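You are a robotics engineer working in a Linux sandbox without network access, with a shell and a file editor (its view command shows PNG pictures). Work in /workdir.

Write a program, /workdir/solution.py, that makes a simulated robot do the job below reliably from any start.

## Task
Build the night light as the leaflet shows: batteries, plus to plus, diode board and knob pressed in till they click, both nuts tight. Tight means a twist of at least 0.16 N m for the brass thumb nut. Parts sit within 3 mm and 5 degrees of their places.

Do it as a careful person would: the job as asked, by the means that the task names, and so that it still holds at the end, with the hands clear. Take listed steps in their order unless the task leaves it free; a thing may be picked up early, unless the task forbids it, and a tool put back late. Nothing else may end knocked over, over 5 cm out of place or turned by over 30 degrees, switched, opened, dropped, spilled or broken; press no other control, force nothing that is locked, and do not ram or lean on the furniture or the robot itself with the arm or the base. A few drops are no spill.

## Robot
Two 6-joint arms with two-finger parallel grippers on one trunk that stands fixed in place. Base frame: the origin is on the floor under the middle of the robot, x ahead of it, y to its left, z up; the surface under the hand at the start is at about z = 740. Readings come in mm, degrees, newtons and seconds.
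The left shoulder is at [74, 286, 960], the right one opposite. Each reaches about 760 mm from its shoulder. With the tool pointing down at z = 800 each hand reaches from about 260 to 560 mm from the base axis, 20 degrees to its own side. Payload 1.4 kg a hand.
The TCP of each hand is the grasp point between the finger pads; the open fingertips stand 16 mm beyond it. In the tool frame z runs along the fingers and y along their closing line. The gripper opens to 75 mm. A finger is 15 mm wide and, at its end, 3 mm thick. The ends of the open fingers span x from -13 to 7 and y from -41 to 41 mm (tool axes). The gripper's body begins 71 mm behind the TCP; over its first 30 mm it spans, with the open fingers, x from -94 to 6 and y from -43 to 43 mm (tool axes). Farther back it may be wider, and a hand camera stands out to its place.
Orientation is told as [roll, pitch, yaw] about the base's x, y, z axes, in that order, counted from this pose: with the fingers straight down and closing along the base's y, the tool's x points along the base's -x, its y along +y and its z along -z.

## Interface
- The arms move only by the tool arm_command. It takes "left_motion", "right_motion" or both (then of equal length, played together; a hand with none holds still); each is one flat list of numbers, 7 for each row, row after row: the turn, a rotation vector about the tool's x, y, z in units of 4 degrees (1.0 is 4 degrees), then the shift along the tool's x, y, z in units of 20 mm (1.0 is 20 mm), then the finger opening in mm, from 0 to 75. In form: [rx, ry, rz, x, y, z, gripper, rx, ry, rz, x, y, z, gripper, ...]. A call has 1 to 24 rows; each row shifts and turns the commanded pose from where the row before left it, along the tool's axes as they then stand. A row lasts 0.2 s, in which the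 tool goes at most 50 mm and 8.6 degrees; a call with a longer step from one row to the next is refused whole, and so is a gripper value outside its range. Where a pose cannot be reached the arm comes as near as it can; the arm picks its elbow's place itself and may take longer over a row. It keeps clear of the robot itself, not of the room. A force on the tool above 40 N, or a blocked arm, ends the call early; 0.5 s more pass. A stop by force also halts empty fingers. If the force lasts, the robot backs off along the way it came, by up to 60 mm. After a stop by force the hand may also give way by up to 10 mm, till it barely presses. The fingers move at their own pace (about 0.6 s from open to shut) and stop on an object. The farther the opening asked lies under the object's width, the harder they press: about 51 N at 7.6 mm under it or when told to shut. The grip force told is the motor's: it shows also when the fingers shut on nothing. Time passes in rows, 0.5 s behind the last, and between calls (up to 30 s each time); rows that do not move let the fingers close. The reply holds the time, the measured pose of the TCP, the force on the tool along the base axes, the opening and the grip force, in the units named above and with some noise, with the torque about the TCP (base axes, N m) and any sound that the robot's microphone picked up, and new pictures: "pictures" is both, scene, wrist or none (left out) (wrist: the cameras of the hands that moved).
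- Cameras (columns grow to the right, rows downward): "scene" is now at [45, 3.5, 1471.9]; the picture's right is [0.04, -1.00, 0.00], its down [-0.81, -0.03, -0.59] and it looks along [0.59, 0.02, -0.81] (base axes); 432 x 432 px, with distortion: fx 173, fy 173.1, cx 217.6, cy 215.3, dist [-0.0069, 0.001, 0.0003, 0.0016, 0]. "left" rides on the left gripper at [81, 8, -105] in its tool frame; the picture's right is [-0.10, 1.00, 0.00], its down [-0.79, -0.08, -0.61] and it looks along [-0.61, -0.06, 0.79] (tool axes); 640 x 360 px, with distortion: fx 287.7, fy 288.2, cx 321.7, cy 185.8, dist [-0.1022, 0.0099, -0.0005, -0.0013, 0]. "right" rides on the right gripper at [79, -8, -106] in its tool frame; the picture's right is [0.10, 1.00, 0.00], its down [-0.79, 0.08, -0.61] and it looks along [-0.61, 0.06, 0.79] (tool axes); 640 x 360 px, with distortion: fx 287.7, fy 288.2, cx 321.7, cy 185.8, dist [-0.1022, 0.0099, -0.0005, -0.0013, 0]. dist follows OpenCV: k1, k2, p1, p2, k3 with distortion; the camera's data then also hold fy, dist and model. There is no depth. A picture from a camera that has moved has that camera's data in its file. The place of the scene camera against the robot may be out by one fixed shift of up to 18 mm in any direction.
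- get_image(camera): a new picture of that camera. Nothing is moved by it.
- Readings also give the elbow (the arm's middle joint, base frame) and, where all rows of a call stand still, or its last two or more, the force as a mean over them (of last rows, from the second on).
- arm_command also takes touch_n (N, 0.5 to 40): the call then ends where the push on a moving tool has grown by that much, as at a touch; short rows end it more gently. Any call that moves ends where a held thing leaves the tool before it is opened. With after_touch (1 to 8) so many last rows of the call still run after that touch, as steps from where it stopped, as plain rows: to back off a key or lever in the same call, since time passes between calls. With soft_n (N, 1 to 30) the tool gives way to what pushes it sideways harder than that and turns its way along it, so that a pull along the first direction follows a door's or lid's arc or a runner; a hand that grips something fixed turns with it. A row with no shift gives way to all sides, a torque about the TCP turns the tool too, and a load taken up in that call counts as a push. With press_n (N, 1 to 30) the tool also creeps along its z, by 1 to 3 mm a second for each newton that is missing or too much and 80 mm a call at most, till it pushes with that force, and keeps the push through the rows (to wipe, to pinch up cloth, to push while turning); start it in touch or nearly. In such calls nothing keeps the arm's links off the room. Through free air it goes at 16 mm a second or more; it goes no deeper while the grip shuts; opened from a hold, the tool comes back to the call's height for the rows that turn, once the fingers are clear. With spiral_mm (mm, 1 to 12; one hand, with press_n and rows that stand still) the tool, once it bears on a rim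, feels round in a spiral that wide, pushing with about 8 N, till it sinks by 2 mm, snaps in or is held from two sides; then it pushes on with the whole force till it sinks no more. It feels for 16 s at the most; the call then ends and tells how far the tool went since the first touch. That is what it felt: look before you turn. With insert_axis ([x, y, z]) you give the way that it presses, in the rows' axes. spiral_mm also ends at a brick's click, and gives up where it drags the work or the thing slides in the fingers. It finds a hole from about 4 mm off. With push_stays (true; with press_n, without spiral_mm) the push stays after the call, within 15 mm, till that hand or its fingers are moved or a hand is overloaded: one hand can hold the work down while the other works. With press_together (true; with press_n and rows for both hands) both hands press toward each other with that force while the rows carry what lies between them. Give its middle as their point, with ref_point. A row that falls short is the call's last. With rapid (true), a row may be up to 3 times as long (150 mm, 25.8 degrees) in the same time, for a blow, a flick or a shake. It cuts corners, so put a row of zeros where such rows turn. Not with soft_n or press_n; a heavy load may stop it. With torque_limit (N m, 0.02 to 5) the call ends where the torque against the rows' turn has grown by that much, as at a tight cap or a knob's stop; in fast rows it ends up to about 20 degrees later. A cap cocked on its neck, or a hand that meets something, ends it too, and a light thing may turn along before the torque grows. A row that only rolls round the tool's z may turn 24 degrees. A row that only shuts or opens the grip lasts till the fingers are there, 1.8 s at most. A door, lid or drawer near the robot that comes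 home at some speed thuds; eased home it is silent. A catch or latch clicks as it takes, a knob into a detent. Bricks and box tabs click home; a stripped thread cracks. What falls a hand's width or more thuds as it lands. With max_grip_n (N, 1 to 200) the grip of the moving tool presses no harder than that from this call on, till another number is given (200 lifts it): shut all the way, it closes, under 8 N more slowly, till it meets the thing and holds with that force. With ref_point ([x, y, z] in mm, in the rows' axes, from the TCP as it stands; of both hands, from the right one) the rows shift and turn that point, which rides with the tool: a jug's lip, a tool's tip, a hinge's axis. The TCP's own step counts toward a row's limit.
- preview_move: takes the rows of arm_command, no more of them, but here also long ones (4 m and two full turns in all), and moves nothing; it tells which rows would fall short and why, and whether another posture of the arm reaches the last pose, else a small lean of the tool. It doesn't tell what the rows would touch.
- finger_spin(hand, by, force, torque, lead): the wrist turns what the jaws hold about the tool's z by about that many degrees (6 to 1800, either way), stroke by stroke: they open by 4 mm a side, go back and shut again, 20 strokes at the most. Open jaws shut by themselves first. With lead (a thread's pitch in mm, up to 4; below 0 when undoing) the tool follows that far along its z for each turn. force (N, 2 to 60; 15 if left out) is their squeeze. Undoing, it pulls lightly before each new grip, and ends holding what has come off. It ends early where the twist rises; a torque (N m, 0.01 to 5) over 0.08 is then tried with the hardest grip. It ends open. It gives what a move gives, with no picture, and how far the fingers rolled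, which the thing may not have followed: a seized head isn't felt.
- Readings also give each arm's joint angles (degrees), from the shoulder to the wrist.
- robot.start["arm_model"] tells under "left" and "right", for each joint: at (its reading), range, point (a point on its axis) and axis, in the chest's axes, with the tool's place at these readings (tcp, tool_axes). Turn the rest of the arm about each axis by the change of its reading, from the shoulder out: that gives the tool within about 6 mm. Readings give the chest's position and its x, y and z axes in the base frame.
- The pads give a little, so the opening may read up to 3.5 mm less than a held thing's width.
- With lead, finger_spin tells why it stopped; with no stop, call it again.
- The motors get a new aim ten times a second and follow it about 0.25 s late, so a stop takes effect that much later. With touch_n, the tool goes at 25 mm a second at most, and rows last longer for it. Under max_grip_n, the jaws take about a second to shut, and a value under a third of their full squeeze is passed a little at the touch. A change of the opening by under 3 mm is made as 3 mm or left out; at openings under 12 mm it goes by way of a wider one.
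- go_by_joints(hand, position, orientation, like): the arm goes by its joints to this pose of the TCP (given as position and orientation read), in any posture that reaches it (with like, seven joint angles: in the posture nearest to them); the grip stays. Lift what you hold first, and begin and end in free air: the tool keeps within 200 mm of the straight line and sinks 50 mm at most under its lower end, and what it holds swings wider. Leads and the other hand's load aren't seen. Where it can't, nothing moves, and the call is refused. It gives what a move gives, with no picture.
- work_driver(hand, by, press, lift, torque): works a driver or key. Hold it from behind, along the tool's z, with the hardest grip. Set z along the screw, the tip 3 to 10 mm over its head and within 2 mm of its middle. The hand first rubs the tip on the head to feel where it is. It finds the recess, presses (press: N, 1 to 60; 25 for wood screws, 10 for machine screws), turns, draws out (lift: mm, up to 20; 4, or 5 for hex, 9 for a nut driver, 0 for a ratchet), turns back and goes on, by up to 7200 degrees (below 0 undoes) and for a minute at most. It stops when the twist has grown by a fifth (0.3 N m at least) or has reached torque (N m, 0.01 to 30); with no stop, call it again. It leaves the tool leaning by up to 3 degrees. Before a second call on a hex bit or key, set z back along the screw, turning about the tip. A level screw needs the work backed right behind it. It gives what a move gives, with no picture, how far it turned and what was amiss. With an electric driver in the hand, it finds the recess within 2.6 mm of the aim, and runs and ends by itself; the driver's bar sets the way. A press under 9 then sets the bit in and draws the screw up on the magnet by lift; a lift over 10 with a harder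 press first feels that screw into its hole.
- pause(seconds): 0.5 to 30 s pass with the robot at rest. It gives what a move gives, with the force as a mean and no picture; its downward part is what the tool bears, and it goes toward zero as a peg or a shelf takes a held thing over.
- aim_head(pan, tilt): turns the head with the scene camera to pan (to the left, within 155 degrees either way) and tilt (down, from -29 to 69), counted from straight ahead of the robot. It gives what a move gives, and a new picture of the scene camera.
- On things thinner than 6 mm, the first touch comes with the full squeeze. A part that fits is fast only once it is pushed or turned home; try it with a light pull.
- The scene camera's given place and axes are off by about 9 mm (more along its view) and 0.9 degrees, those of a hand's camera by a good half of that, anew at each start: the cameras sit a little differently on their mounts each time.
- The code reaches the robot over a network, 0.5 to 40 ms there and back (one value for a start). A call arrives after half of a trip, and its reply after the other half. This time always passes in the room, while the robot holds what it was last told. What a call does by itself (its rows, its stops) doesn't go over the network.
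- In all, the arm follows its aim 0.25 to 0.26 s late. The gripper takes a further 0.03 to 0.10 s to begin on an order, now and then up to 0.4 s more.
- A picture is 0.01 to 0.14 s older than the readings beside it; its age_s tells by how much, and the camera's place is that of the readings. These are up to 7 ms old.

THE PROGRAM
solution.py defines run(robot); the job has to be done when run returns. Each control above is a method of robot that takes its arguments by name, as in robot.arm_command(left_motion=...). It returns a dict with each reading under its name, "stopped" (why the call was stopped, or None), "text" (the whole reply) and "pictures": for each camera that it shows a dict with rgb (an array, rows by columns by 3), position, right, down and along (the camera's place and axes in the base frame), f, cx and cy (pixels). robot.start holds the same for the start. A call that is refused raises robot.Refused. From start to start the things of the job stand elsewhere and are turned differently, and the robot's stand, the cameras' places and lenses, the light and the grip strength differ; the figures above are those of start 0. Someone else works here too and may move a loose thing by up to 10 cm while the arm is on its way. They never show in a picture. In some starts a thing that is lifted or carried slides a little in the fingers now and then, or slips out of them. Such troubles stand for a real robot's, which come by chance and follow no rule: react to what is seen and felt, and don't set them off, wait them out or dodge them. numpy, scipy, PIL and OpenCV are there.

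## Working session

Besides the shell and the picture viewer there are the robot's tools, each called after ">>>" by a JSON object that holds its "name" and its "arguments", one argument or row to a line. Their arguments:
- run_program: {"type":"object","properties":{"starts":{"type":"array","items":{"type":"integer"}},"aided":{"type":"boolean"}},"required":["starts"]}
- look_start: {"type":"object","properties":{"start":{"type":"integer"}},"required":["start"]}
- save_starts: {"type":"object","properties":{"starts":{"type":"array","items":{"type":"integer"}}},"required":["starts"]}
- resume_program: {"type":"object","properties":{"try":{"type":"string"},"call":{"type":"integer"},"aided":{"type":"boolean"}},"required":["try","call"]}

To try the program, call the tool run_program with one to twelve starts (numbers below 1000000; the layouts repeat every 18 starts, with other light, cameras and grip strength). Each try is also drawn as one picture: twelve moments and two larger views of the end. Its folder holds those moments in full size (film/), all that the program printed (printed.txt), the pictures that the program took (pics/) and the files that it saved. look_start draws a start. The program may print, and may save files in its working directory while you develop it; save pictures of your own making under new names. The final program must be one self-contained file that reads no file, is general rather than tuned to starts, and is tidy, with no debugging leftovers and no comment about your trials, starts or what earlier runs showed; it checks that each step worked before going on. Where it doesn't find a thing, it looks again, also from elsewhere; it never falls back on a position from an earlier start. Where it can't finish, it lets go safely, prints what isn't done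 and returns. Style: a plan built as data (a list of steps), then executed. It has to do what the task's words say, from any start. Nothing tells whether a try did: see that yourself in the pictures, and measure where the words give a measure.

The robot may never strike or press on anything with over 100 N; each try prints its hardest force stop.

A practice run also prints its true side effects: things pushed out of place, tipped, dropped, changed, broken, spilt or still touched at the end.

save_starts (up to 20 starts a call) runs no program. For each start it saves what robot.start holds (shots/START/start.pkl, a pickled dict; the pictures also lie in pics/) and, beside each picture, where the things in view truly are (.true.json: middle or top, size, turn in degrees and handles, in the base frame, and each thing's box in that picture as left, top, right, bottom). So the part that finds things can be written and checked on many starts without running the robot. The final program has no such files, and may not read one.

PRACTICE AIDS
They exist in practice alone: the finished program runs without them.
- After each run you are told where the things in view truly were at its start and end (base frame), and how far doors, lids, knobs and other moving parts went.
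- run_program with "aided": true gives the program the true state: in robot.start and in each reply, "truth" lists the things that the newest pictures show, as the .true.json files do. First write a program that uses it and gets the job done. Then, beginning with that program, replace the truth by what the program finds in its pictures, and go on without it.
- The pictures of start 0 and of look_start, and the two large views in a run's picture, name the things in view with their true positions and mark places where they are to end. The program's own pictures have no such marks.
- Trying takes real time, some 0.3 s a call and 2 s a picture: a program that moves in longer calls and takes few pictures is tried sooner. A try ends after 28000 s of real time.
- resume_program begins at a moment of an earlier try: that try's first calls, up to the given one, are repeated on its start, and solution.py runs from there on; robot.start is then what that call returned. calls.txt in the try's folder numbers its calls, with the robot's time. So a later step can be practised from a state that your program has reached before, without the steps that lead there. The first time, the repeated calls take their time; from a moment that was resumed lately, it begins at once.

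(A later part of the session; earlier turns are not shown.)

```bash
cd /workdir; cat src/m1_geometry.py src/m2_shapes.py src/m3_parts.py
```

```text
"""Builds the night light kit with two soft arms and their wrist cameras.

Lengths are in millimetres, angles in degrees, forces in newtons. Poses are 4x4
matrices, twists are [shift, turn]. One Kalman filter holds the errors of both
arms and cameras and the poses of all things; it is fed by fitting edge models
to the pictures. The job itself is the list PLAN at the end of the file.
"""
import contextlib
import itertools

import cv2
import numpy as np
from scipy.optimize import linprog

RAD = np.pi / 180
TABLE_Z = 740.0


class Trouble(Exception):
    """A step did not work out; lost is a thing that has to be looked for anew."""

    def __init__(self, message, lost=None):
        super().__init__(message)
        self.lost = lost


# ---------------------------------------------------------------- geometry

def pose(shift=(0, 0, 0), turn=(0, 0, 0)):
    T = np.eye(4)
    T[:3, :3] = cv2.Rodrigues(np.asarray(turn, float) * RAD)[0]
    T[:3, 3] = shift
    return T


def rx(angle):
    return pose(turn=(angle, 0, 0))


def ry(angle):
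    return pose(turn=(0, angle, 0))


def rz(angle):
    return pose(turn=(0, 0, angle))


def at(x=0.0, y=0.0, z=0.0, yaw=0.0):
    return pose((x, y, z), (0, 0, yaw))


def from_twist(twist):
    return pose(twist[:3], twist[3:6])


def to_twist(T):
    return np.r_[T[:3, 3], cv2.Rodrigues(np.ascontiguousarray(T[:3, :3]))[0].ravel() / RAD]


def inverse(T):
    out = np.eye(4)
    out[:3, :3] = T[:3, :3].T
    out[:3, 3] = -T[:3, :3].T @ T[:3, 3]
    return out


def moved(T, points):
    return np.asarray(points, float) @ T[:3, :3].T + T[:3, 3]


def shifted(T, shift):
    out = T.copy()
    out[..., :3, 3] += shift
    return out


def adjoint(T):
    """Carries a twist from the frame T into the frame that T is given in."""
    out = np.zeros((6, 6))
    out[:3, :3] = out[3:, 3:] = T[:3, :3]
    out[:3, 3:] = RAD * np.cross(T[:3, 3], T[:3, :3].T).T
    return out


def yaw_of(T):
    return np.arctan2(T[1, 0], T[0, 0]) / RAD


def tilt_of(T):
    return np.arccos(np.clip(T[2, 2], -1, 1)) / RAD


def wrapped(angle):
    return (angle + 180) % 360 - 180


def unit(v):
    v = np.asarray(v, float)
    return v / (np.linalg.norm(v, axis=-1, keepdims=True) + 1e-12)


# -------------------------------------------------------------- kinematics

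DOWN = ry(180)
WRIST_TO_TCP = np.array([44.0, 0.0, 166.3])
FLANGE_TO_TOOL = DOWN @ pose(WRIST_TO_TCP)
UPPER_ARM, FOREARM, FOREARM_BEND, WRIST_LINK = 264.0, np.hypot(245, 60), np.arctan2(60, 245), 74.0
JOINT_LOW = np.array([-140.0, -22, 20, -86, 10, -116])
JOINT_HIGH = np.array([160.0, 112, 168, 86, 170, 116])
STAND_FRONT, STAND_TOP = 167.0, 866.0
HAND_CORNERS = np.array([(x, way * y, z) for way in (1, -1) for x, y, z in (
    (7, 45, 16), (7, 52, -45), (-15, 45, 0), (-35, 48, -20), (-55, 52, -35), (-75, 52, -44), (-98, 52, -48))], float)
STIFFNESS = np.array([80.0, 80, 80, 10, 10, 10]) * RAD


def shoulder(sign):
    return np.array([60.0, 300.0 * sign, 960.0])


def read_pose(reply, side):
    roll, pitch, yaw = reply[side + "_orientation"]
    return pose(reply[side + "_position"]) @ rz(yaw) @ ry(pitch) @ rx(roll) @ DOWN


def hinge(shift, axis, angle):
    """Poses that shift and then turn about a coordinate axis, for angles of any shape."""
    T = np.zeros(np.shape(angle) + (4, 4)) + np.eye(4)
    i, j = (axis + 1) % 3, (axis + 2) % 3
    T[..., i, i] = T[..., j, j] = np.cos(angle * RAD)
    T[..., j, i], T[..., i, j], T[..., :3, 3] = np.sin(angle * RAD), -np.sin(angle * RAD), shift
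    return T


def chain(sign, q):
    """The tool's pose, and a point and the axis of each joint, for joint angles of any leading shape."""
    links = ((shoulder(sign), 2, -sign, 0), ((20, 0, 0), 1, 1, 0), ((0, 0, UPPER_ARM), 1, 1, 90),
             ((245, 0, 60), 1, 1, 90), ((0, 0, -WRIST_LINK), 0, sign, 90), ((0, 0, 0), 2, sign, 0))
    T, points, axes = np.eye(4), [], []
    for angle, (shift, axis, way, zero) in zip(np.moveaxis(q, -1, 0), links):
        T = T @ hinge(shift, axis, way * (angle - zero))
        points.append(T[..., :3, 3])
        axes.append(way * T[..., :3, axis])
    return T @ FLANGE_TO_TOOL, np.stack(points, -2), np.stack(axes, -2)


def joints_for(sign, T):
    """Joint angles for tool poses of any leading shape; NaN where out of reach."""
    R = T[..., :3, :3]
    w = T[..., :3, 3] - R @ WRIST_TO_TCP - shoulder(sign)
    swing = np.arctan2(w[..., 1], w[..., 0])
    c, s = np.cos(swing)[..., None], np.sin(swing)[..., None]
    M = R @ DOWN[:3, :3]
    ahead, across = c * M[..., 0, :] + s * M[..., 1, :], c * M[..., 1, :] - s * M[..., 0, :]
    pitch = np.arctan2(ahead[..., 2], M[..., 2, 2])
    lean = np.arcsin(np.clip(-across[..., 2], -1, 1))
    roll = np.arctan2(across[..., 0], across[..., 1])
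    out = np.hypot(w[..., 0], w[..., 1]) + WRIST_LINK * np.sin(pitch) - 20
    up = w[..., 2] + WRIST_LINK * np.cos(pitch)
    cosine = (out ** 2 + up ** 2 - UPPER_ARM ** 2 - FOREARM ** 2) / (2 * UPPER_ARM * FOREARM)
    bend = np.where(abs(cosine) < 1, np.arccos(np.clip(cosine, -1, 1)), np.nan)
    q2 = np.arctan2(out, up) - np.arctan2(FOREARM * np.sin(bend), UPPER_ARM + FOREARM * np.cos(bend))
    q3 = bend + FOREARM_BEND
    return np.stack([-sign * swing, q2, q3, pitch + np.pi - q2 - q3,
                     np.pi / 2 + sign * lean, sign * roll], -1) / RAD


def joint_room(q):
    """Degrees left to the nearest joint limit."""
    return np.nan_to_num(np.minimum(q - JOINT_LOW, JOINT_HIGH - q), nan=-99).min(-1)


def stand_gap(sign, q, sink=0.0):
    """How far the hand stays from the robot's own stand, even if it is sent lower by sink."""
    tool = chain(sign, q)[0]
    corners = HAND_CORNERS @ np.swapaxes(tool[..., :3, :3], -1, -2) + tool[..., None, :3, 3]
    return np.maximum(corners[..., 0] - STAND_FRONT, corners[..., 2] - sink - STAND_TOP).min(-1)


def weight_torques(sign, q):
    """Roughly the torques (N m) that the arm's own weight puts on joints 2 to 5."""
    tool, points, axes = chain(sign, q)
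    masses = ((1.0, moved(tool, (-44, 0, -110)), 5), (0.8, points[3], 3), (1.2, points[2], 2))
    out = np.zeros(6)
    for mass, centre, last in masses:
        out[:last] += (axes * np.cross(centre - points, (0, 0, -9.8e-3 * mass))).sum(1)[:last]
    return out[1:5]


# ------------------------------------------------------------- edge models
# A shape gives the edges that show from an eye point, one row for each sample:
# position, tangent, outward direction, and the colour in which the inside is
# richer than the outside.

DARK, LIGHT, GREY = (-1, -1, -1), (1, 1, 1), (-1, -0.3, 0.3)
WHITE, WOOD, WALNUT = (0, 0.3, 1), (1, 1, 0.5), (1, 0.2, -0.6)
YELLOW, BRASS, ORANGE = (0.6, 0.5, -1), (0.25, 0.1, -1), (0.6, -0.1, -1)
BLUE, GREEN = (-1, -0.4, 0.8), (-1, 0.5, -0.6)


def rounded(half_x, half_y, radius=0.0, centre=(0, 0), step=3.0):
    """Points and outward normals along a rectangle with round corners."""
    points, normals = [], []
    for normal, reach, half in (((1, 0), half_x, half_y), ((0, 1), half_y, half_x),
                                ((-1, 0), half_x, half_y), ((0, -1), half_y, half_x)):
        normal, along = np.array(normal, float), np.array([-normal[1], normal[0]], float)
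        count = int(round(2 * (half - radius) / step))
        for s in (np.arange(count) + 0.5) / max(count, 1) * 2 - 1:
            points.append(normal * reach + along * s * (half - radius))
            normals.append(normal)
        count = max(3, int(round(radius * np.pi / 2 / step))) if radius else 0
        for angle in (np.arange(count) + 0.5) / max(count, 1) * np.pi / 2:
            out = normal * np.cos(angle) + along * np.sin(angle)
            points.append(normal * (reach - radius) + along * (half - radius) + out * radius)
            normals.append(out)
    return np.array(points) + centre, np.array(normals)


def circle(radius, centre=(0, 0), step=2.0):
    return rounded(radius, radius, radius, centre, step)


def polygon(corners, step=3.0):
    """Points and outward normals along an open, counter-clockwise chain of corners."""
    points, normals = [], []
    for a, b in zip(np.array(corners[:-1], float), np.array(corners[1:], float)):
        count = max(1, int(np.linalg.norm(b - a) / step))
        for s in (np.arange(count) + 1) / (count + 1):
            points.append(a + (b - a) * s)
            normals.append(unit([b[1] - a[1], a[0] - b[0]]))
    return np.array(points), np.array(normals)


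def stroke(half_x, half_y, centre, count=3):
    """Points and outward normals on the two sides of a stroke along y."""
    points = [(way * half_x, y) for way in (1, -1) for y in np.linspace(-half_y, half_y, count)]
    return np.array(points) + centre, np.sign(points) * (1, 0)


def inward(outline):
    return outline[0], -outline[1]


def flat_edges(outline, z, colour):
    points, normals = outline
    zero = np.zeros(len(points))
    return np.c_[points, zero + z, -normals[:, 1], normals[:, 0], zero, normals, zero,
                 np.tile(unit(colour), (len(points), 1))]


def mark(outline, z, colour):
    """An outline that shows whole on a top face."""
    edges = flat_edges(outline, z, colour)
    return lambda eye: edges


def prism(outline, bottom, top, colour):
    """The silhouette of an upright wall of one colour."""
    low, high = flat_edges(outline, bottom, colour), flat_edges(outline, top, colour)

    def seen(eye):
        facing = (unit(eye - high[:, :3]) * high[:, 6:9]).sum(1)
        near, far = (low, high) if eye[2] > (bottom + top) / 2 else (high, low)
        return np.r_[near[facing > 0.06], far[facing < 0]]
    return seen


def brink(outline, z, colour, least=0.1):
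    """The upper edge of a wall, where that wall shows."""
    edges = flat_edges(outline, z, colour)
    return lambda eye: edges[(unit(eye - edges[:, :3]) * edges[:, 6:9]).sum(1) > least]


def rod(start, end, radius, colour, step=2.0):
    """The two side lines of a cylinder."""
    start, end = np.array(start, float), np.array(end, float)
    axis, count = unit(end - start), max(2, int(np.linalg.norm(end - start) / step))
    spine = start + (end - start) * ((np.arange(count) + 0.5) / count)[:, None]

    def seen(eye):
        toward = eye - start - axis * ((eye - start) @ axis)
        sine = radius / max(np.linalg.norm(toward), radius * 1.01)
        sides = [unit(toward) * sine + np.cross(axis, unit(toward)) * way * np.sqrt(1 - sine ** 2)
                 for way in (1, -1)]
        return np.concatenate([np.c_[spine + out * radius, np.tile(np.r_[axis, out, unit(colour)], (count, 1))]
                               for out in sides])
    return seen


def turned(T, shape):
    """A shape that is given in the frame T."""
    back = inverse(T)

    def seen(eye):
        e = shape(moved(back, eye))
        return np.c_[moved(T, e[:, :3]), e[:, 3:6] @ T[:3, :3].T, e[:, 6:9] @ T[:3, :3].T, e[:, 9:]]
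    return seen


def box(x, y, z):
    return np.array([x, y, z], float).T


# The outer front edge and the inner back edge of a finger, from its tip on:
# tool x, distance from the pad's plane, tool z.
FINGER_FRONT = np.array([(6.7, 2.8, 15.8), (7.0, 7.4, -11.4), (8.6, 16.0, -36.5)])
FINGER_BACK = np.array([(-3.9, 0.2, 16.6), (-17.7, 0.2, 1.1), (-46.8, 2.0, -32.0)])


def finger_edges(opening):
    rows = []
    for way in (1, -1):
        def place(p):
            return np.array([p[0], way * (p[1] + opening / 2), p[2]])
        tip = [FINGER_FRONT[0] * (1, 0.35, 1), FINGER_FRONT[0] * (1, 0.65, 1)]
        lines = [(tip, (0, 0, 1), 3), (FINGER_FRONT[0:2], (0, way, 0), 12), (FINGER_FRONT[1:3], (0, way, 0), 16)]
        if opening > 28:
            lines += [(FINGER_BACK[0:2], (0, -way, 0), 12), (FINGER_BACK[1:3], (0, -way, 0), 12)]
        for (a, b), out, count in lines:
            a, b = place(a), place(b)
            rows += [np.r_[a + (b - a) * s, unit(b - a), out, unit(DARK)] for s in np.linspace(0.12, 0.88, count)]
    return np.array(rows)


def finger_corners(opening, way):
    """Corners of the two convex pieces of a finger."""
    inner = FINGER_FRONT * (1, 0, 1)
    root = [(7, 30, -52), (7, 0, -52), (-90, 0, -48), (-90, 25, -48)]
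    pieces = (np.r_[FINGER_FRONT[:2], inner[:2], FINGER_BACK[:2]],
              np.r_[FINGER_FRONT[1:], inner[1:], FINGER_BACK[1:], root])
    return [(piece + (0, opening / 2, 0)) * (1, way, 1) for piece in pieces]


# ------------------------------------------------------------------- parts
# Every part has its origin in the middle of its underside, with x along its
# length; a battery has it in its centre, with x toward the plus end.

FEET, BASE_WEIGHT = 3.0, 7.0
SLATE_TOP, DECK, LAYER = 7.75, 14.55, 10.0
POST_X, POST_TOP, SHAFT_X, SHAFT_TOP = 104.0, 52.0, -24.0, 55.0
SLOT_X, SLOT_PITCH = 40.0, 16.0
CLIP_X, CLIP_Y, CLIP_FLOOR = -62.0, 11.5, 18.2
RAIL_TOP = 16.0
PLATE, WINDOW = rounded(117, 29, 10.3), inward(rounded(92, 23.1))


class Kind:
    """What one sort of thing looks like, and the boxes that it fills."""

    def __init__(self, name, shapes, solids, spins=None):
        self.name, self.shapes, self.solids, self.spins = name, shapes, np.array(solids), spins
        self.low, self.high = self.solids[:, 0].min(0), self.solids[:, 1].max(0)

    def edges(self, eye):
        return np.concatenate([shape(eye) for shape in self.shapes])


def post_holes():
    return [mark(circle(3.05, (x, 0), 1.5), LAYER, DARK) for x in (-POST_X, POST_X)]


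def slots(z):
    return [mark(rounded(40, 1.95, 0, (SLOT_X, y), 2.5), z, DARK) for y in (-SLOT_PITCH, 0, SLOT_PITCH)]


def ring_solids(bottom, top):
    return ([box((-92, 92), ys, (bottom, top)) for ys in ((-29, -23), (23, 29))]
            + [box(xs, (-29, 29), (bottom, top)) for xs in ((-117, -92), (92, 117))])


def base_kind(layers):
    """The base with so many of its three layers on it."""
    top = DECK + layers * LAYER
    shapes = [prism(rounded(125, 45), -0.4, SLATE_TOP, DARK)]
    shapes += [mark(stroke(1.1, 1.6, (x, -37)), 8.5, LIGHT) for x in (-24, -13, -9, -4.1, 3.1, 9.5, 20.6, 24.6, 29.5)]
    shapes += [[mark(PLATE, top, WALNUT)],
               [mark(PLATE, top, WALNUT), brink(WINDOW, top, LIGHT)],
               [prism(rim, top - LAYER, top, WHITE) for rim in (PLATE, WINDOW)],
               [mark(PLATE, top, WOOD), *slots(top), brink(PLATE, top - LAYER, DARK, 0.3), brink(PLATE, top - 2 * LAYER, LIGHT, 0.3)]][layers]
    solids = [box((-125, 125), (-45, 45), (-FEET, SLATE_TOP)), box((-28, -20), (-4, 4), (DECK, SHAFT_TOP)),
              box((-117, 117), (-29, 29), (SLATE_TOP, top if layers == 3 else DECK))]
    solids += [box((x - 3, x + 3), (-3, 3), (DECK, POST_TOP)) for x in (-POST_X, POST_X)]
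    if layers < 3:
        shapes += [prism(rounded(6.5, 6.5, 0, (SHAFT_X - 0.4, 0), 2), DECK, 27.2, GREEN)]
        solids += [box((-31, -17), (-7, 7), (DECK, 27))]
        solids += [box((x - 1, x + 1), (y - 5, y + 5), (DECK, 28.5)) for x in (-89, -35) for y in (-CLIP_Y, CLIP_Y)]
        solids += [box((-66, -58), (y - 2, y + 2), (DECK, 30)) for y in (-20.5, -2.2, 2.2, 20.5)]
        solids += ring_solids(DECK, top) if layers else []
    for y in () if layers else (-CLIP_Y, CLIP_Y):
        shapes += [mark(rounded(3.9, 1.3, 0, (-79, y), 2), DECK, LIGHT), mark(stroke(1.2, 2.5, (-45, y + 0.6), 2), DECK, LIGHT),
                   mark(stroke(3.5, 0.3, (-45, y + 0.6), 2), DECK, LIGHT), prism(stroke(8, 5, (CLIP_X, y), 5), DECK, CLIP_FLOOR, GREY)]
    return Kind("base", shapes, solids)


def frame_kind(name, whole, face=None):
    shapes = [prism(rim, 0, LAYER, whole) for rim in (PLATE, WINDOW)] + [brink(rim, LAYER, face) for rim in (PLATE, WINDOW) if face]
    return Kind(name, shapes + post_holes(), ring_solids(0, LAYER))


def top_kind():
    shapes = [mark(PLATE, LAYER, WOOD), mark(circle(4.3, (SHAFT_X, 0), 1.5), LAYER, DARK)]
    return Kind("top plate", shapes + slots(LAYER) + post_holes(), [box((-117, 117), (-29, 29), (0, LAYER))])


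def diode_kind():
    lamps = [mark(rounded(2.2, 2.2, 0, (x, y), 4), 10.6, YELLOW) for x in (-32, -16, 0, 16, 32) for y in (-16, 0, 16)]
    return Kind("diode board", lamps + [mark(rounded(48, 21, 3.5), 10, WHITE)], [box((-48, 48), (-21, 21), (0, 10))])


def battery_kind():
    lying = ry(90)

    def rim(x, colour, way, on_skyline):
        """The arc of the mantle at x, with the colour on its side against the way."""
        ring = flat_edges(circle(7, step=1.5), 0, colour)
        radial = ring[:, 6:9] @ lying[:3, :3].T
        edges = np.c_[radial * 6.75 + (x, 0, 0), np.cross((1, 0, 0), radial), np.tile((way, 0, 0), (len(ring), 1)), ring[:, 9:]]

        def seen(eye):
            facing = (unit(eye - edges[:, :3]) * radial).sum(1)
            if on_skyline and (eye[0] - x) * way > 0:
                return np.c_[edges[:, :6], radial, edges[:, 9:]][facing < -0.35]
            return edges[facing > 0.35]
        return seen
    shapes = [rod((-24, 0, 0), (8, 0, 0), 6.85, BLUE), rod((11, 0, 0), (23, 0, 0), 7.2, WHITE),
              rim(-25, BLUE, -1, True), rim(9.7, BLUE, 1, False), rim(23.8, WHITE, 1, True)]
    return Kind("battery", shapes, [box((-25, 25), (-7, 7), (-7, 7))], spins=0)


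def round_kind(name, radius, bottom, top, colour):
    shapes = [prism(circle(radius, step=1.0), bottom, top, colour), rod((0, 0, bottom + 1), (0, 0, top - 1), radius + 0.1, colour)]
    return Kind(name, shapes, [box((-radius, radius), (-radius, radius), (0, 14))], spins=2)


def pane_kind(name, colour, half_outline):
    """A pane stands in its x-z plane; the outline runs up its +x side from the shoulder."""
    corners = half_outline + [(-x, z) for x, z in half_outline[-2::-1]]
    upright = rx(90)
    height = half_outline[-1][1]
    shapes = [turned(upright, prism(polygon(corners), -2, 2, colour))]
    flank = half_outline[1][1]
    return Kind(name, shapes, [box((-39, 39), (-2, 2), (0, 18)), box((-46, 46), (-2, 2), (18, flank)),
                               box((-33, 33), (-2, 2), (flank, height - 18)), box((-14, 14), (-2, 2), (height - 18, height))])


STAGES = [base_kind(layers) for layers in range(4)]
BASE, TOP, DIODE, BATTERY = STAGES[0], top_kind(), diode_kind(), battery_kind()
WALNUT_FRAME = frame_kind("walnut frame", DARK, LIGHT)
WHITE_FRAME = frame_kind("white frame", WHITE)
LAYERS = [WALNUT_FRAME, WHITE_FRAME, TOP]
NUT = round_kind("nut", 11.55, 3.7, 13.4, BRASS)
KNOB = round_kind("knob", 9.65, -0.6, 13.1, DARK)
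SUN = [(27 * np.cos(a * RAD), 32 + 27 * np.sin(a * RAD)) for a in range(0, 91, 10)]
ORANGE_PANE = pane_kind("orange pane", ORANGE, [(46, 18), (46, 31)] + SUN)
GREEN_PANE = pane_kind("green pane", GREEN, [(46, 18), (46, 46.5), (33, 78), (21, 52), (0, 94)])
BLUE_PANE = pane_kind("blue pane", BLUE, [(46, 18), (46, 82), (32, 104), (22, 94), (0, 128)])
PANES = [ORANGE_PANE, GREEN_PANE, BLUE_PANE]
PANE_BOARD = Kind("pane board",
                  [mark(polygon([(-135, -8), (-135, -122)], 4), 6, WALNUT), mark(polygon([(-127, -130), (127, -130)], 4), 6, WALNUT),
                   mark(polygon([(135, -122), (135, -8)], 4), 6, WALNUT), mark(polygon([(135, 8), (135, 122)], 4), 20, WALNUT),
                   mark(polygon([(127, 130), (-127, 130)], 4), 20, WALNUT), mark(polygon([(-135, 122), (-135, 8)], 4), 20, WALNUT),
                   brink(polygon([(-127, 0), (127, 0)], 4), 20, LIGHT)],
                  [box((-135, 135), (-130, 130), (0, 6)), box((-135, 135), (0, 130), (0, 20))]
                  + [box((-99, -79), (y - 1.5, y + 1.5), (0, 10)) for y in (-40, -60, -90, -110)])
FRAME_BOARD = Kind("frame board", [mark(rounded(135, 130, 8, step=4), 6, WALNUT)],
                   [box((-135, 135), (-130, 130), (0, 6))] + [box((x - 5, x + 5), (-126, 126), (0, RAIL_TOP)) for x in (-96, 96)])
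```

```bash
cd /workdir; cat src/m4_belief.py
```

```text
# ------------------------------------------------------------------ belief

class Belief:
    """Error-state Kalman filter. Its members own a slice of the state each."""

    SIZE = 200

    def __init__(self):
        self.P = np.zeros((self.SIZE, self.SIZE))
        self.members, self.used = [], 0

    def enrol(self, member, count):
        self.members.append(member)
        self.used += count
        return slice(self.used - count, self.used)

    def reset(self, slot, covariance):
        self.P[slot, :] = self.P[:, slot] = 0
        self.P[slot, slot] = covariance

    @contextlib.contextmanager
    def supposing(self):
        """Whatever is learnt within this context is forgotten after it."""
        saved = [(owner, {name: value.copy() if isinstance(value, np.ndarray) else value for name, value in vars(owner).items()})
                 for owner in (self, *self.members)]
        yield
        for owner, state in saved:
            vars(owner).update(state)

    def absorb(self, linearise, information, gradient):
        """Takes in a quadratic cost on a deviation; linearise() gives the deviation and its Jacobian."""
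        total = np.zeros(self.SIZE)
        for _ in range(3):
            deviation, A = linearise()
            gain = self.P @ A.T @ np.linalg.inv(np.eye(len(A)) + information @ A @ self.P @ A.T)
            step = -gain @ (gradient + information @ (deviation - A @ total)) - total
            total += step
            for member in self.members:
                member.correct(step[member.slot])
        self.P -= gain @ information @ A @ self.P
        self.P = (self.P + self.P.T) / 2


class Thing:
    """A thing whose pose is known relative to its holder: an arm, another thing or the room."""

    def __init__(self, belief, kind):
        self.belief, self.kind, self.name = belief, kind, kind.name
        self.holder, self.local, self.known = None, np.eye(4), False
        self.slot = belief.enrol(self, 6)

    @property
    def pose(self):
        return self.local if self.holder is None else self.holder.pose @ self.local

    @property
    def position(self):
        return self.pose[:3, 3]

    def correct(self, step):
        self.local = self.local @ from_twist(step)

    def twists(self):
        """How the state's errors move the thing in the room."""
        out = np.zeros((6, Belief.SIZE)) if self.holder is None else self.holder.twists()
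        out[:, self.slot] += adjoint(self.pose)
        return out

    def noise(self, sigma, frame):
        A = adjoint(inverse(self.pose) @ (pose(self.position) if frame is None else frame)) * sigma
        if self.kind.spins is not None:
            A[3 + self.kind.spins] = 0
        return A @ A.T

    def put(self, T, sigma, holder=None, frame=None):
        """Sets the pose, with errors sigma in the given frame (the room's axes by default)."""
        self.holder, self.known = holder, True
        self.local = T if holder is None else inverse(holder.pose) @ T
        self.belief.reset(self.slot, self.noise(sigma, frame))

    def loosen(self, sigma, frame=None):
        self.belief.P[self.slot, self.slot] += self.noise(sigma, frame)

    def doubt(self, reference):
        """Standard errors of the pose relative to a reference, in the thing's own axes."""
        A = adjoint(inverse(self.pose)) @ (self.twists() - reference.twists())
        return np.sqrt(np.maximum(np.diag(A @ self.belief.P @ A.T), 0))


def camera_pose(picture):
    left, _, right = np.linalg.svd(np.array([picture[k] for k in ("right", "down", "along")]).T)
    T = pose(picture["position"])
    T[:3, :3] = left @ right
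    return T


class ArmModel:
    """Where an arm's tool and camera truly are, given the motors' readings."""

    OFFSET, SAG, MOUNT, LENS, SLACK, STANCE = (slice(a, b) for a, b in itertools.pairwise((0, 6, 10, 16, 19, 25, 31)))
    SIGMA = np.array([0.5, 0.25, 0.2, 2.7, 1.8, 2.7, 0.03, 0.06, 0.25, 0.3, 3, 3, 6, 0.5, 0.4, 0.4, 0.4, 1.5, 1.5])
    SLACK_SIGMA = np.array([0.13, 0.08, 0.1, 0.13, 0.13, 0.13])
    BACKLASH = np.array([0.17, 0.07, 0.05, 0.11, 0.12, 0.11])

    def __init__(self, belief, side, reply, picture):
        self.belief, self.side, self.sign = belief, side, 1 if side == "left" else -1
        self.slot, self.errors = belief.enrol(self, 31), np.zeros(31)
        self.errors[self.SAG] = 0.05, 0.1, 0.8, 0.5
        # However far the joints are off, the tool's place reads about right in the middle of the arm's range.
        self.middle = at(400, 300 * self.sign, 850)
        home = joints_for(self.sign, self.middle @ DOWN)
        tool, points, axes = chain(self.sign, home)
        self.errors[self.STANCE] = *(tool - chain(self.sign, home + self.bias(home))[0])[:3, 3], 0, -0.55, 0
        spread = np.eye(31)
        spread[self.STANCE][:3, self.OFFSET] = -RAD * np.cross(axes, tool[:3, 3] - points).T
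        spread *= np.r_[self.SIGMA, self.SLACK_SIGMA, 1.5, 1.5, 1.5, 0.2, 0.3, 0]
        belief.reset(self.slot, spread @ spread.T)
        self.mount = inverse(read_pose(reply, side)) @ camera_pose(picture)
        self.motors = joints_for(self.sign, read_pose(reply, side))
        self.lag, self.opening = np.zeros(6), reply[side + "_opening"]

    def correct(self, step):
        self.errors += step

    def bias(self, motors):
        """True joint angles less the motors' angles, apart from the backlash."""
        out = self.errors[self.OFFSET] + self.errors[self.SLACK]
        out[1:5] += self.errors[self.SAG] * weight_torques(self.sign, motors)
        return out

    @property
    def stance(self):
        """How the whole arm is displaced."""
        return self.middle @ from_twist(self.errors[self.STANCE]) @ inverse(self.middle)

    def chain(self, joints):
        """The tool's pose and the joints' points and axes, for true joint angles."""
        (tool, points, axes), T = chain(self.sign, joints), self.stance
        return T @ tool, moved(T, points), axes @ T[:3, :3].T

    def joints_for(self, T):
        """True joint angles for tool poses."""
        return joints_for(self.sign, inverse(self.stance) @ T)

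    @property
    def joints(self):
        return self.motors + self.bias(self.motors) - self.BACKLASH * self.lag

    @property
    def pose(self):
        return self.chain(self.joints)[0]

    @property
    def eye(self):
        """The camera's pose in the tool's frame."""
        return self.mount @ from_twist(self.errors[self.MOUNT])

    @property
    def camera(self):
        return self.pose @ self.eye

    @property
    def lens(self):
        return self.errors[self.LENS]

    def twists(self):
        _, points, axes = self.chain(self.joints)
        screws = np.c_[RAD * np.cross(points, axes), axes].T
        out = np.zeros((6, Belief.SIZE))
        own = out[:, self.slot]
        own[:, self.OFFSET] = own[:, self.SLACK] = screws
        own[:, self.SAG] = screws[:, 1:5] * weight_torques(self.sign, self.motors)
        own[:, self.STANCE] = adjoint(self.middle)
        return out

    def camera_twists(self):
        """How the state's errors move the camera and change its lens."""
        out = np.r_[self.twists(), np.zeros((3, Belief.SIZE))]
        own = out[:, self.slot]
        own[:6, self.MOUNT] = adjoint(self.camera)
        own[6:, self.LENS] = np.eye(3)
        return out

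    def strain(self, degrees):
        """Allows for the arm having been bent by a load."""
        index = np.arange(Belief.SIZE)[self.slot][self.SLACK]
        self.belief.P[index, index] += degrees ** 2

    def take_reading(self, reply, command=None):
        """Follows the motors; the play in a joint is partly drawn anew when it moves."""
        motors = joints_for(self.sign, read_pose(reply, self.side))
        travel = abs(motors - self.motors)
        self.lag = np.clip(self.lag + np.where(travel > 0.08, motors - self.motors, 0) / 0.2, -1, 1)
        if command is not None:
            self.lag = np.where(travel > 1, np.clip((command - motors) * 2, -1, 1), self.lag)
        keep = np.exp(-travel.max() / 25) * np.where(travel > 0.08, 0.9, 0.99)
        index = np.arange(Belief.SIZE)[self.slot][self.SLACK]
        self.errors[self.SLACK] *= keep
        P = self.belief.P
        P[index, :] *= keep[:, None]
        P[:, index] *= keep
        P[index, index] += (1 - keep ** 2) * self.SLACK_SIGMA ** 2
        self.motors, self.opening = motors, reply[self.side + "_opening"]


# ------------------------------------------------------------------ vision

def sample(image, pixels, how=cv2.INTER_LINEAR):
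    pixels = np.asarray(pixels, np.float32)
    flat = pixels.reshape(-1, pixels.shape[-2], 2)
    return cv2.remap(image, flat, None, how).reshape(pixels.shape[:-1] + image.shape[2:])


def hidden(points, eye, T, solids, margin=-0.4):
    """Which points lie behind boxes, given in the frame T, as seen from the eye."""
    back = inverse(T)
    start = moved(back, points)[:, None]
    ray = moved(back, eye) - start
    ray = np.where(abs(ray) < 1e-9, 1e-9, ray)
    a, b = (solids[:, 0] - margin - start) / ray, (solids[:, 1] + margin - start) / ray
    enter, leave = np.minimum(a, b).max(2), np.maximum(a, b).min(2)
    return ((enter < leave) & (leave > 0.02) & (enter < 1)).any(1)


class Fingers:
    """An arm's fingers, as a thing of exactly known pose."""

    name = "fingers"

    def __init__(self, arm):
        edges = finger_edges(arm.opening)
        self.kind = Kind("fingers", [lambda eye: edges], [box((0, 0), (0, 0), (0, 0))])
        self.pose_of, self.twists = (lambda: arm.pose), arm.twists

    @property
    def pose(self):
        return self.pose_of()


class View:
    """One picture. It is valid until its camera moves."""

    def __init__(self, source, picture, things):
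        self.source, self.picture, self.things = source, picture, things
        self.rgb = picture["rgb"]
        self.smooth = cv2.GaussianBlur(self.rgb.astype(np.float32), (0, 0), 0.8)
        self.slopes = [cv2.Sobel(self.smooth, cv2.CV_32F, dx, 1 - dx, scale=1 / 8) for dx in (1, 0)]
        self.draw_mask()

    def draw_mask(self):
        """Marks the pixels that show the room rather than the gripper."""
        self.free = np.ones(self.rgb.shape[:2], np.uint8)
        if isinstance(self.source, ArmModel):
            body = np.array([(x, y, -56) for x in (-98, 7) for y in (-50, 0, 50)] + [(7, -50, -70), (7, 50, -70)])
            for corners in [body] + [c for way in (1, -1) for c in finger_corners(self.source.opening, way)]:
                pixels = self.project(moved(inverse(self.source.eye), corners))
                cv2.fillConvexPoly(self.free, cv2.convexHull(pixels.round().astype(np.int32)), 0)
            self.free[-60:] = 0
            self.free = cv2.erode(self.free, np.ones((9, 9)))

    def project(self, points, lens_change=0):
        """Pixels of points in the camera's frame."""
        zoom, right, down = self.source.lens + lens_change
        p = self.picture
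        k1, k2, p1, p2, k3 = p["dist"]
        depth = np.maximum(points[..., 2], 0.45 * np.hypot(points[..., 0], points[..., 1]) + 1)
        x, y = points[..., 0] / depth, points[..., 1] / depth
        r = x * x + y * y
        bend = 1 + r * (k1 + r * (k2 + r * k3))
        return np.stack([p["f"] * (1 + zoom / 100) * (x * bend + 2 * p1 * x * y + p2 * (r + 2 * x * x)) + p["cx"] + right,
                         p["fy"] * (1 + zoom / 100) * (y * bend + 2 * p2 * x * y + p1 * (r + 2 * y * y)) + p["cy"] + down], -1)

    def pixels(self, points):
        return self.project(moved(inverse(self.source.camera), points))

    def shows(self, pixels, margin=4):
        return ((pixels > margin) & (pixels < np.array(self.free.shape[::-1]) - 1 - margin)).all(-1)

    def open_to(self, points, but=None):
        """Which points of the room are in plain sight."""
        pixels = self.pixels(points)
        good = self.shows(pixels)
        good[good] = self.free[tuple(pixels[good].round().astype(int).T[::-1])] > 0
        eye = self.source.camera[:3, 3]
        for other in self.things:
            if other.known and other is not but and good.any():
                margin = 1.3 if other.holder is self.source else -0.4
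                good[good] = ~hidden(points[good], eye, other.pose, other.kind.solids, margin)
        return good

    def visible_edges(self, thing, relative):
        eye = inverse(relative)[:3, 3]
        edges = thing.kind.edges(eye)
        if not isinstance(thing, Fingers):
            edges = edges[self.open_to(moved(self.source.camera @ relative, edges[:, :3]), but=thing)]
            if thing.kind.spins is None:
                edges = edges[~hidden(edges[:, :3], eye, np.eye(4), thing.kind.solids)]
        return edges

    def prominence(self, thing):
        """How much of a thing shows, and from how near."""
        relative = inverse(self.source.camera) @ thing.pose
        return len(self.visible_edges(thing, relative)) / np.linalg.norm(relative[:3, 3])

    def outline(self, edges, relative, lens_change):
        """Pixels of edge samples and their outward normals in the picture."""
        here, ahead, outside = (self.project(moved(relative, edges[:, :3] + 0.05 * step), lens_change)
                                for step in (0, edges[:, 3:6], edges[:, 6:9]))
        normals = unit((ahead - here)[:, ::-1] * (1, -1))
        return here, normals * np.where((normals * (outside - here)).sum(1) < 0, -1, 1)[:, None]

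    def contrast(self, pixels, normals, colours, how=cv2.INTER_LINEAR):
        """How steeply the colours fall off along the normals."""
        return -sum((sample(slope, pixels, how) * colours).sum(-1) * normals[..., k] for k, slope in enumerate(self.slopes))

    def slide(self, pixels, normals, colours, reach, swing):
        """Shifts and turns an outline in the picture to where it meets the most contrast."""
        pick = slice(None, None, 1 + len(pixels) // 120)
        centre = pixels.mean(0)
        radius = np.linalg.norm(pixels - centre, axis=1).max()
        steps = np.arange(-int(reach / 2), int(reach / 2) + 1) * 2.0
        shifts = np.stack(np.meshgrid(steps, steps), -1).reshape(-1, 1, 2)
        best, count = (-np.inf, pixels), min(6, int(swing * RAD * radius / 3))
        for angle in np.arange(-count, count + 1) * swing / max(count, 1):
            placed = (pixels - centre) @ rz(angle)[:2, :2].T + centre
            score = np.clip(self.contrast(placed[pick] + shifts, normals[pick], colours[pick]), -3, 7).mean(1)
            score -= 0.3 * ((shifts ** 2).sum((1, 2)) / reach ** 2 + (angle / swing) ** 2)
            if score.max() > best[0]:
                best = score.max(), placed + shifts[score.argmax()]
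        return best[1]

    def snap(self, pixels, normals, colours, reach):
        """The nearest strong edge along each normal, and its strength."""
        offsets = np.arange(-reach - 0.5, reach + 0.6, 0.5)
        slope = self.contrast(pixels[:, None] + normals[:, None] * offsets[:, None],
                              normals[:, None], colours[:, None], cv2.INTER_CUBIC)
        before, mid, after = slope[:, :-2], slope[:, 1:-1], slope[:, 2:]
        peaks = np.where((mid >= before) & (mid > after), mid, 0) * np.exp(-0.5 * (offsets[1:-1] / reach) ** 2)
        k = np.arange(len(pixels)), peaks.argmax(1)
        offset = offsets[1:-1][k[1]] + 0.25 * (before[k] - after[k]) / np.minimum(before[k] - 2 * mid[k] + after[k], -1e-6)
        return pixels + normals * np.clip(offset, -reach - 1, reach + 1)[:, None], peaks[k]

    def relation(self, thing):
        """The thing's pose in the camera, and how the state's errors change it and the lens."""
        A = self.source.camera_twists()
        A[:6] = adjoint(inverse(thing.pose)) @ (thing.twists() - A[:6])
        return inverse(self.source.camera) @ thing.pose, A

    def fit(self, thing):
        """Fits a thing's edges near where it is believed to be; None if too little of it shows."""
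        start, A = self.relation(thing)
        prior = 2 * A @ self.source.belief.P @ A.T
        edges = self.visible_edges(thing, start)
        if len(edges) < 14:
            return None

        def distances(change, points, targets, normals):
            def across(c):
                return ((self.project(moved(start @ from_twist(c), points), c[6:]) - targets) * normals).sum(1)
            errors = across(change)
            return errors, np.array([(across(change + 1e-3 * e) - errors) / 1e-3 for e in np.eye(9)]).T

        change = np.zeros(9)
        pixels, normals = self.outline(edges, start, 0)
        J = distances(change, edges[:, :3], pixels, normals)[1]
        spread = 2.2 * np.sqrt(((J @ prior) * J).sum(1).max())
        reaches = [r for r in (7, 4.5) if r < spread] + [3, 2]
        if spread > 6:
            reaches.insert(0, None)
        for reach in reaches:
            relative = start @ from_twist(change)
            edges = self.visible_edges(thing, relative)
            if len(edges) < 14:
                return None
            pixels, normals = self.outline(edges, relative, change[6:])
            if reach is None:
                swing = min(12.0, 2 * np.sqrt(np.diag(prior)[3:6].max())) + 0.1
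                targets, trust = self.slide(pixels, normals, edges[:, 9:], min(spread, 50), swing), np.ones(len(edges))
            else:
                targets, strength = self.snap(pixels, normals, edges[:, 9:], reach)
                trust = np.where(strength > 1.5, np.minimum(strength / 6, 1), 0)
            scale, bloat = 0.15 * (reach or 40) + 0.1, 0.0
            for _ in range(3):
                errors, J = distances(change, edges[:, :3], targets, normals)
                weights = trust / (1 + ((errors - bloat) / scale) ** 2) / (0.3 ** 2 * max(1, len(edges) / 40))
                # Blur moves all edges in or out by a common amount, which is left open.
                common = weights / (weights.sum() + 0.35 ** -2)
                weighted = J * weights[:, None] - np.outer(weights, common @ J)
                information, gradient = J.T @ weighted, errors @ weighted
                step = -prior @ np.linalg.solve(np.eye(9) + information @ prior, gradient - information @ change) - change
                change, gradient, errors = change + step, gradient + information @ step, errors + J @ step
                bloat = common @ errors
        matched = (trust > 0) & (abs(errors - bloat) < 0.8)
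        # The model's size and squareness are only so good, which matters for small things.
        blur = 0.4 / np.linalg.norm(edges[:, :3] - edges[:, :3].mean(0), axis=1).max()
        depth = np.r_[inverse(relative)[:3, 3] * blur, np.zeros(6)]
        flaws = np.outer(depth, depth) + np.diag(np.r_[[0.08] * 3, [0.3 * blur / RAD] * 3, 0, 0, 0] ** 2)
        soften = np.linalg.inv(np.eye(9) + information @ flaws)
        return Fit(start @ from_twist(change), self.source.lens + change[6:], soften @ information, soften @ gradient,
                   matched.mean(), matched.sum(), np.sqrt(max(-change @ gradient, 0)))

    def track(self, thing, slip=None, frame=None, least=0.55, only_slips=False):
        """Corrects the belief by this picture. True if the thing is there, False if not, None if out of sight.

        Where that explains the picture better, the thing is taken to have slipped, by about slip in the frame.
        """
        belief, best = self.source.belief, None
        before, seen = belief.P.copy(), None
        for scale in (0,) if slip is None else (0, 0.25, 1):
            if scale:
                thing.loosen(np.multiply(slip, scale), frame)
            found = self.fit(thing)
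            if found:
                seen = False
                if found.surprise < 5 and found.share >= least and (not best or found.count > 1.04 * best[0].count + 3):
                    best = found, scale, belief.P.copy()
            belief.P[:] = before
            if best and best[0].share > 0.94:
                break
        self.last = best and f"{best[0].share:.2f}/{best[0].count}/{best[0].surprise:.1f} slip {best[1]}"  # dbg
        if best and (best[1] or not only_slips):
            belief.P[:] = best[2]
            self.accept(thing, best[0])
        return True if best else seen

    def accept(self, thing, found):
        def linearise():
            relative, A = self.relation(thing)
            return np.r_[to_twist(inverse(found.relative) @ relative), self.source.lens - found.lens], A
        self.source.belief.absorb(linearise, found.information, found.gradient)


class Fit:
    """The outcome of fitting an edge model: the pose in the camera and the cost around it."""

    def __init__(self, relative, lens, information, gradient, share, count, surprise):
        self.relative, self.lens, self.information, self.gradient = relative, lens, information, gradient
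        self.share, self.count, self.surprise = share, count, surprise
```

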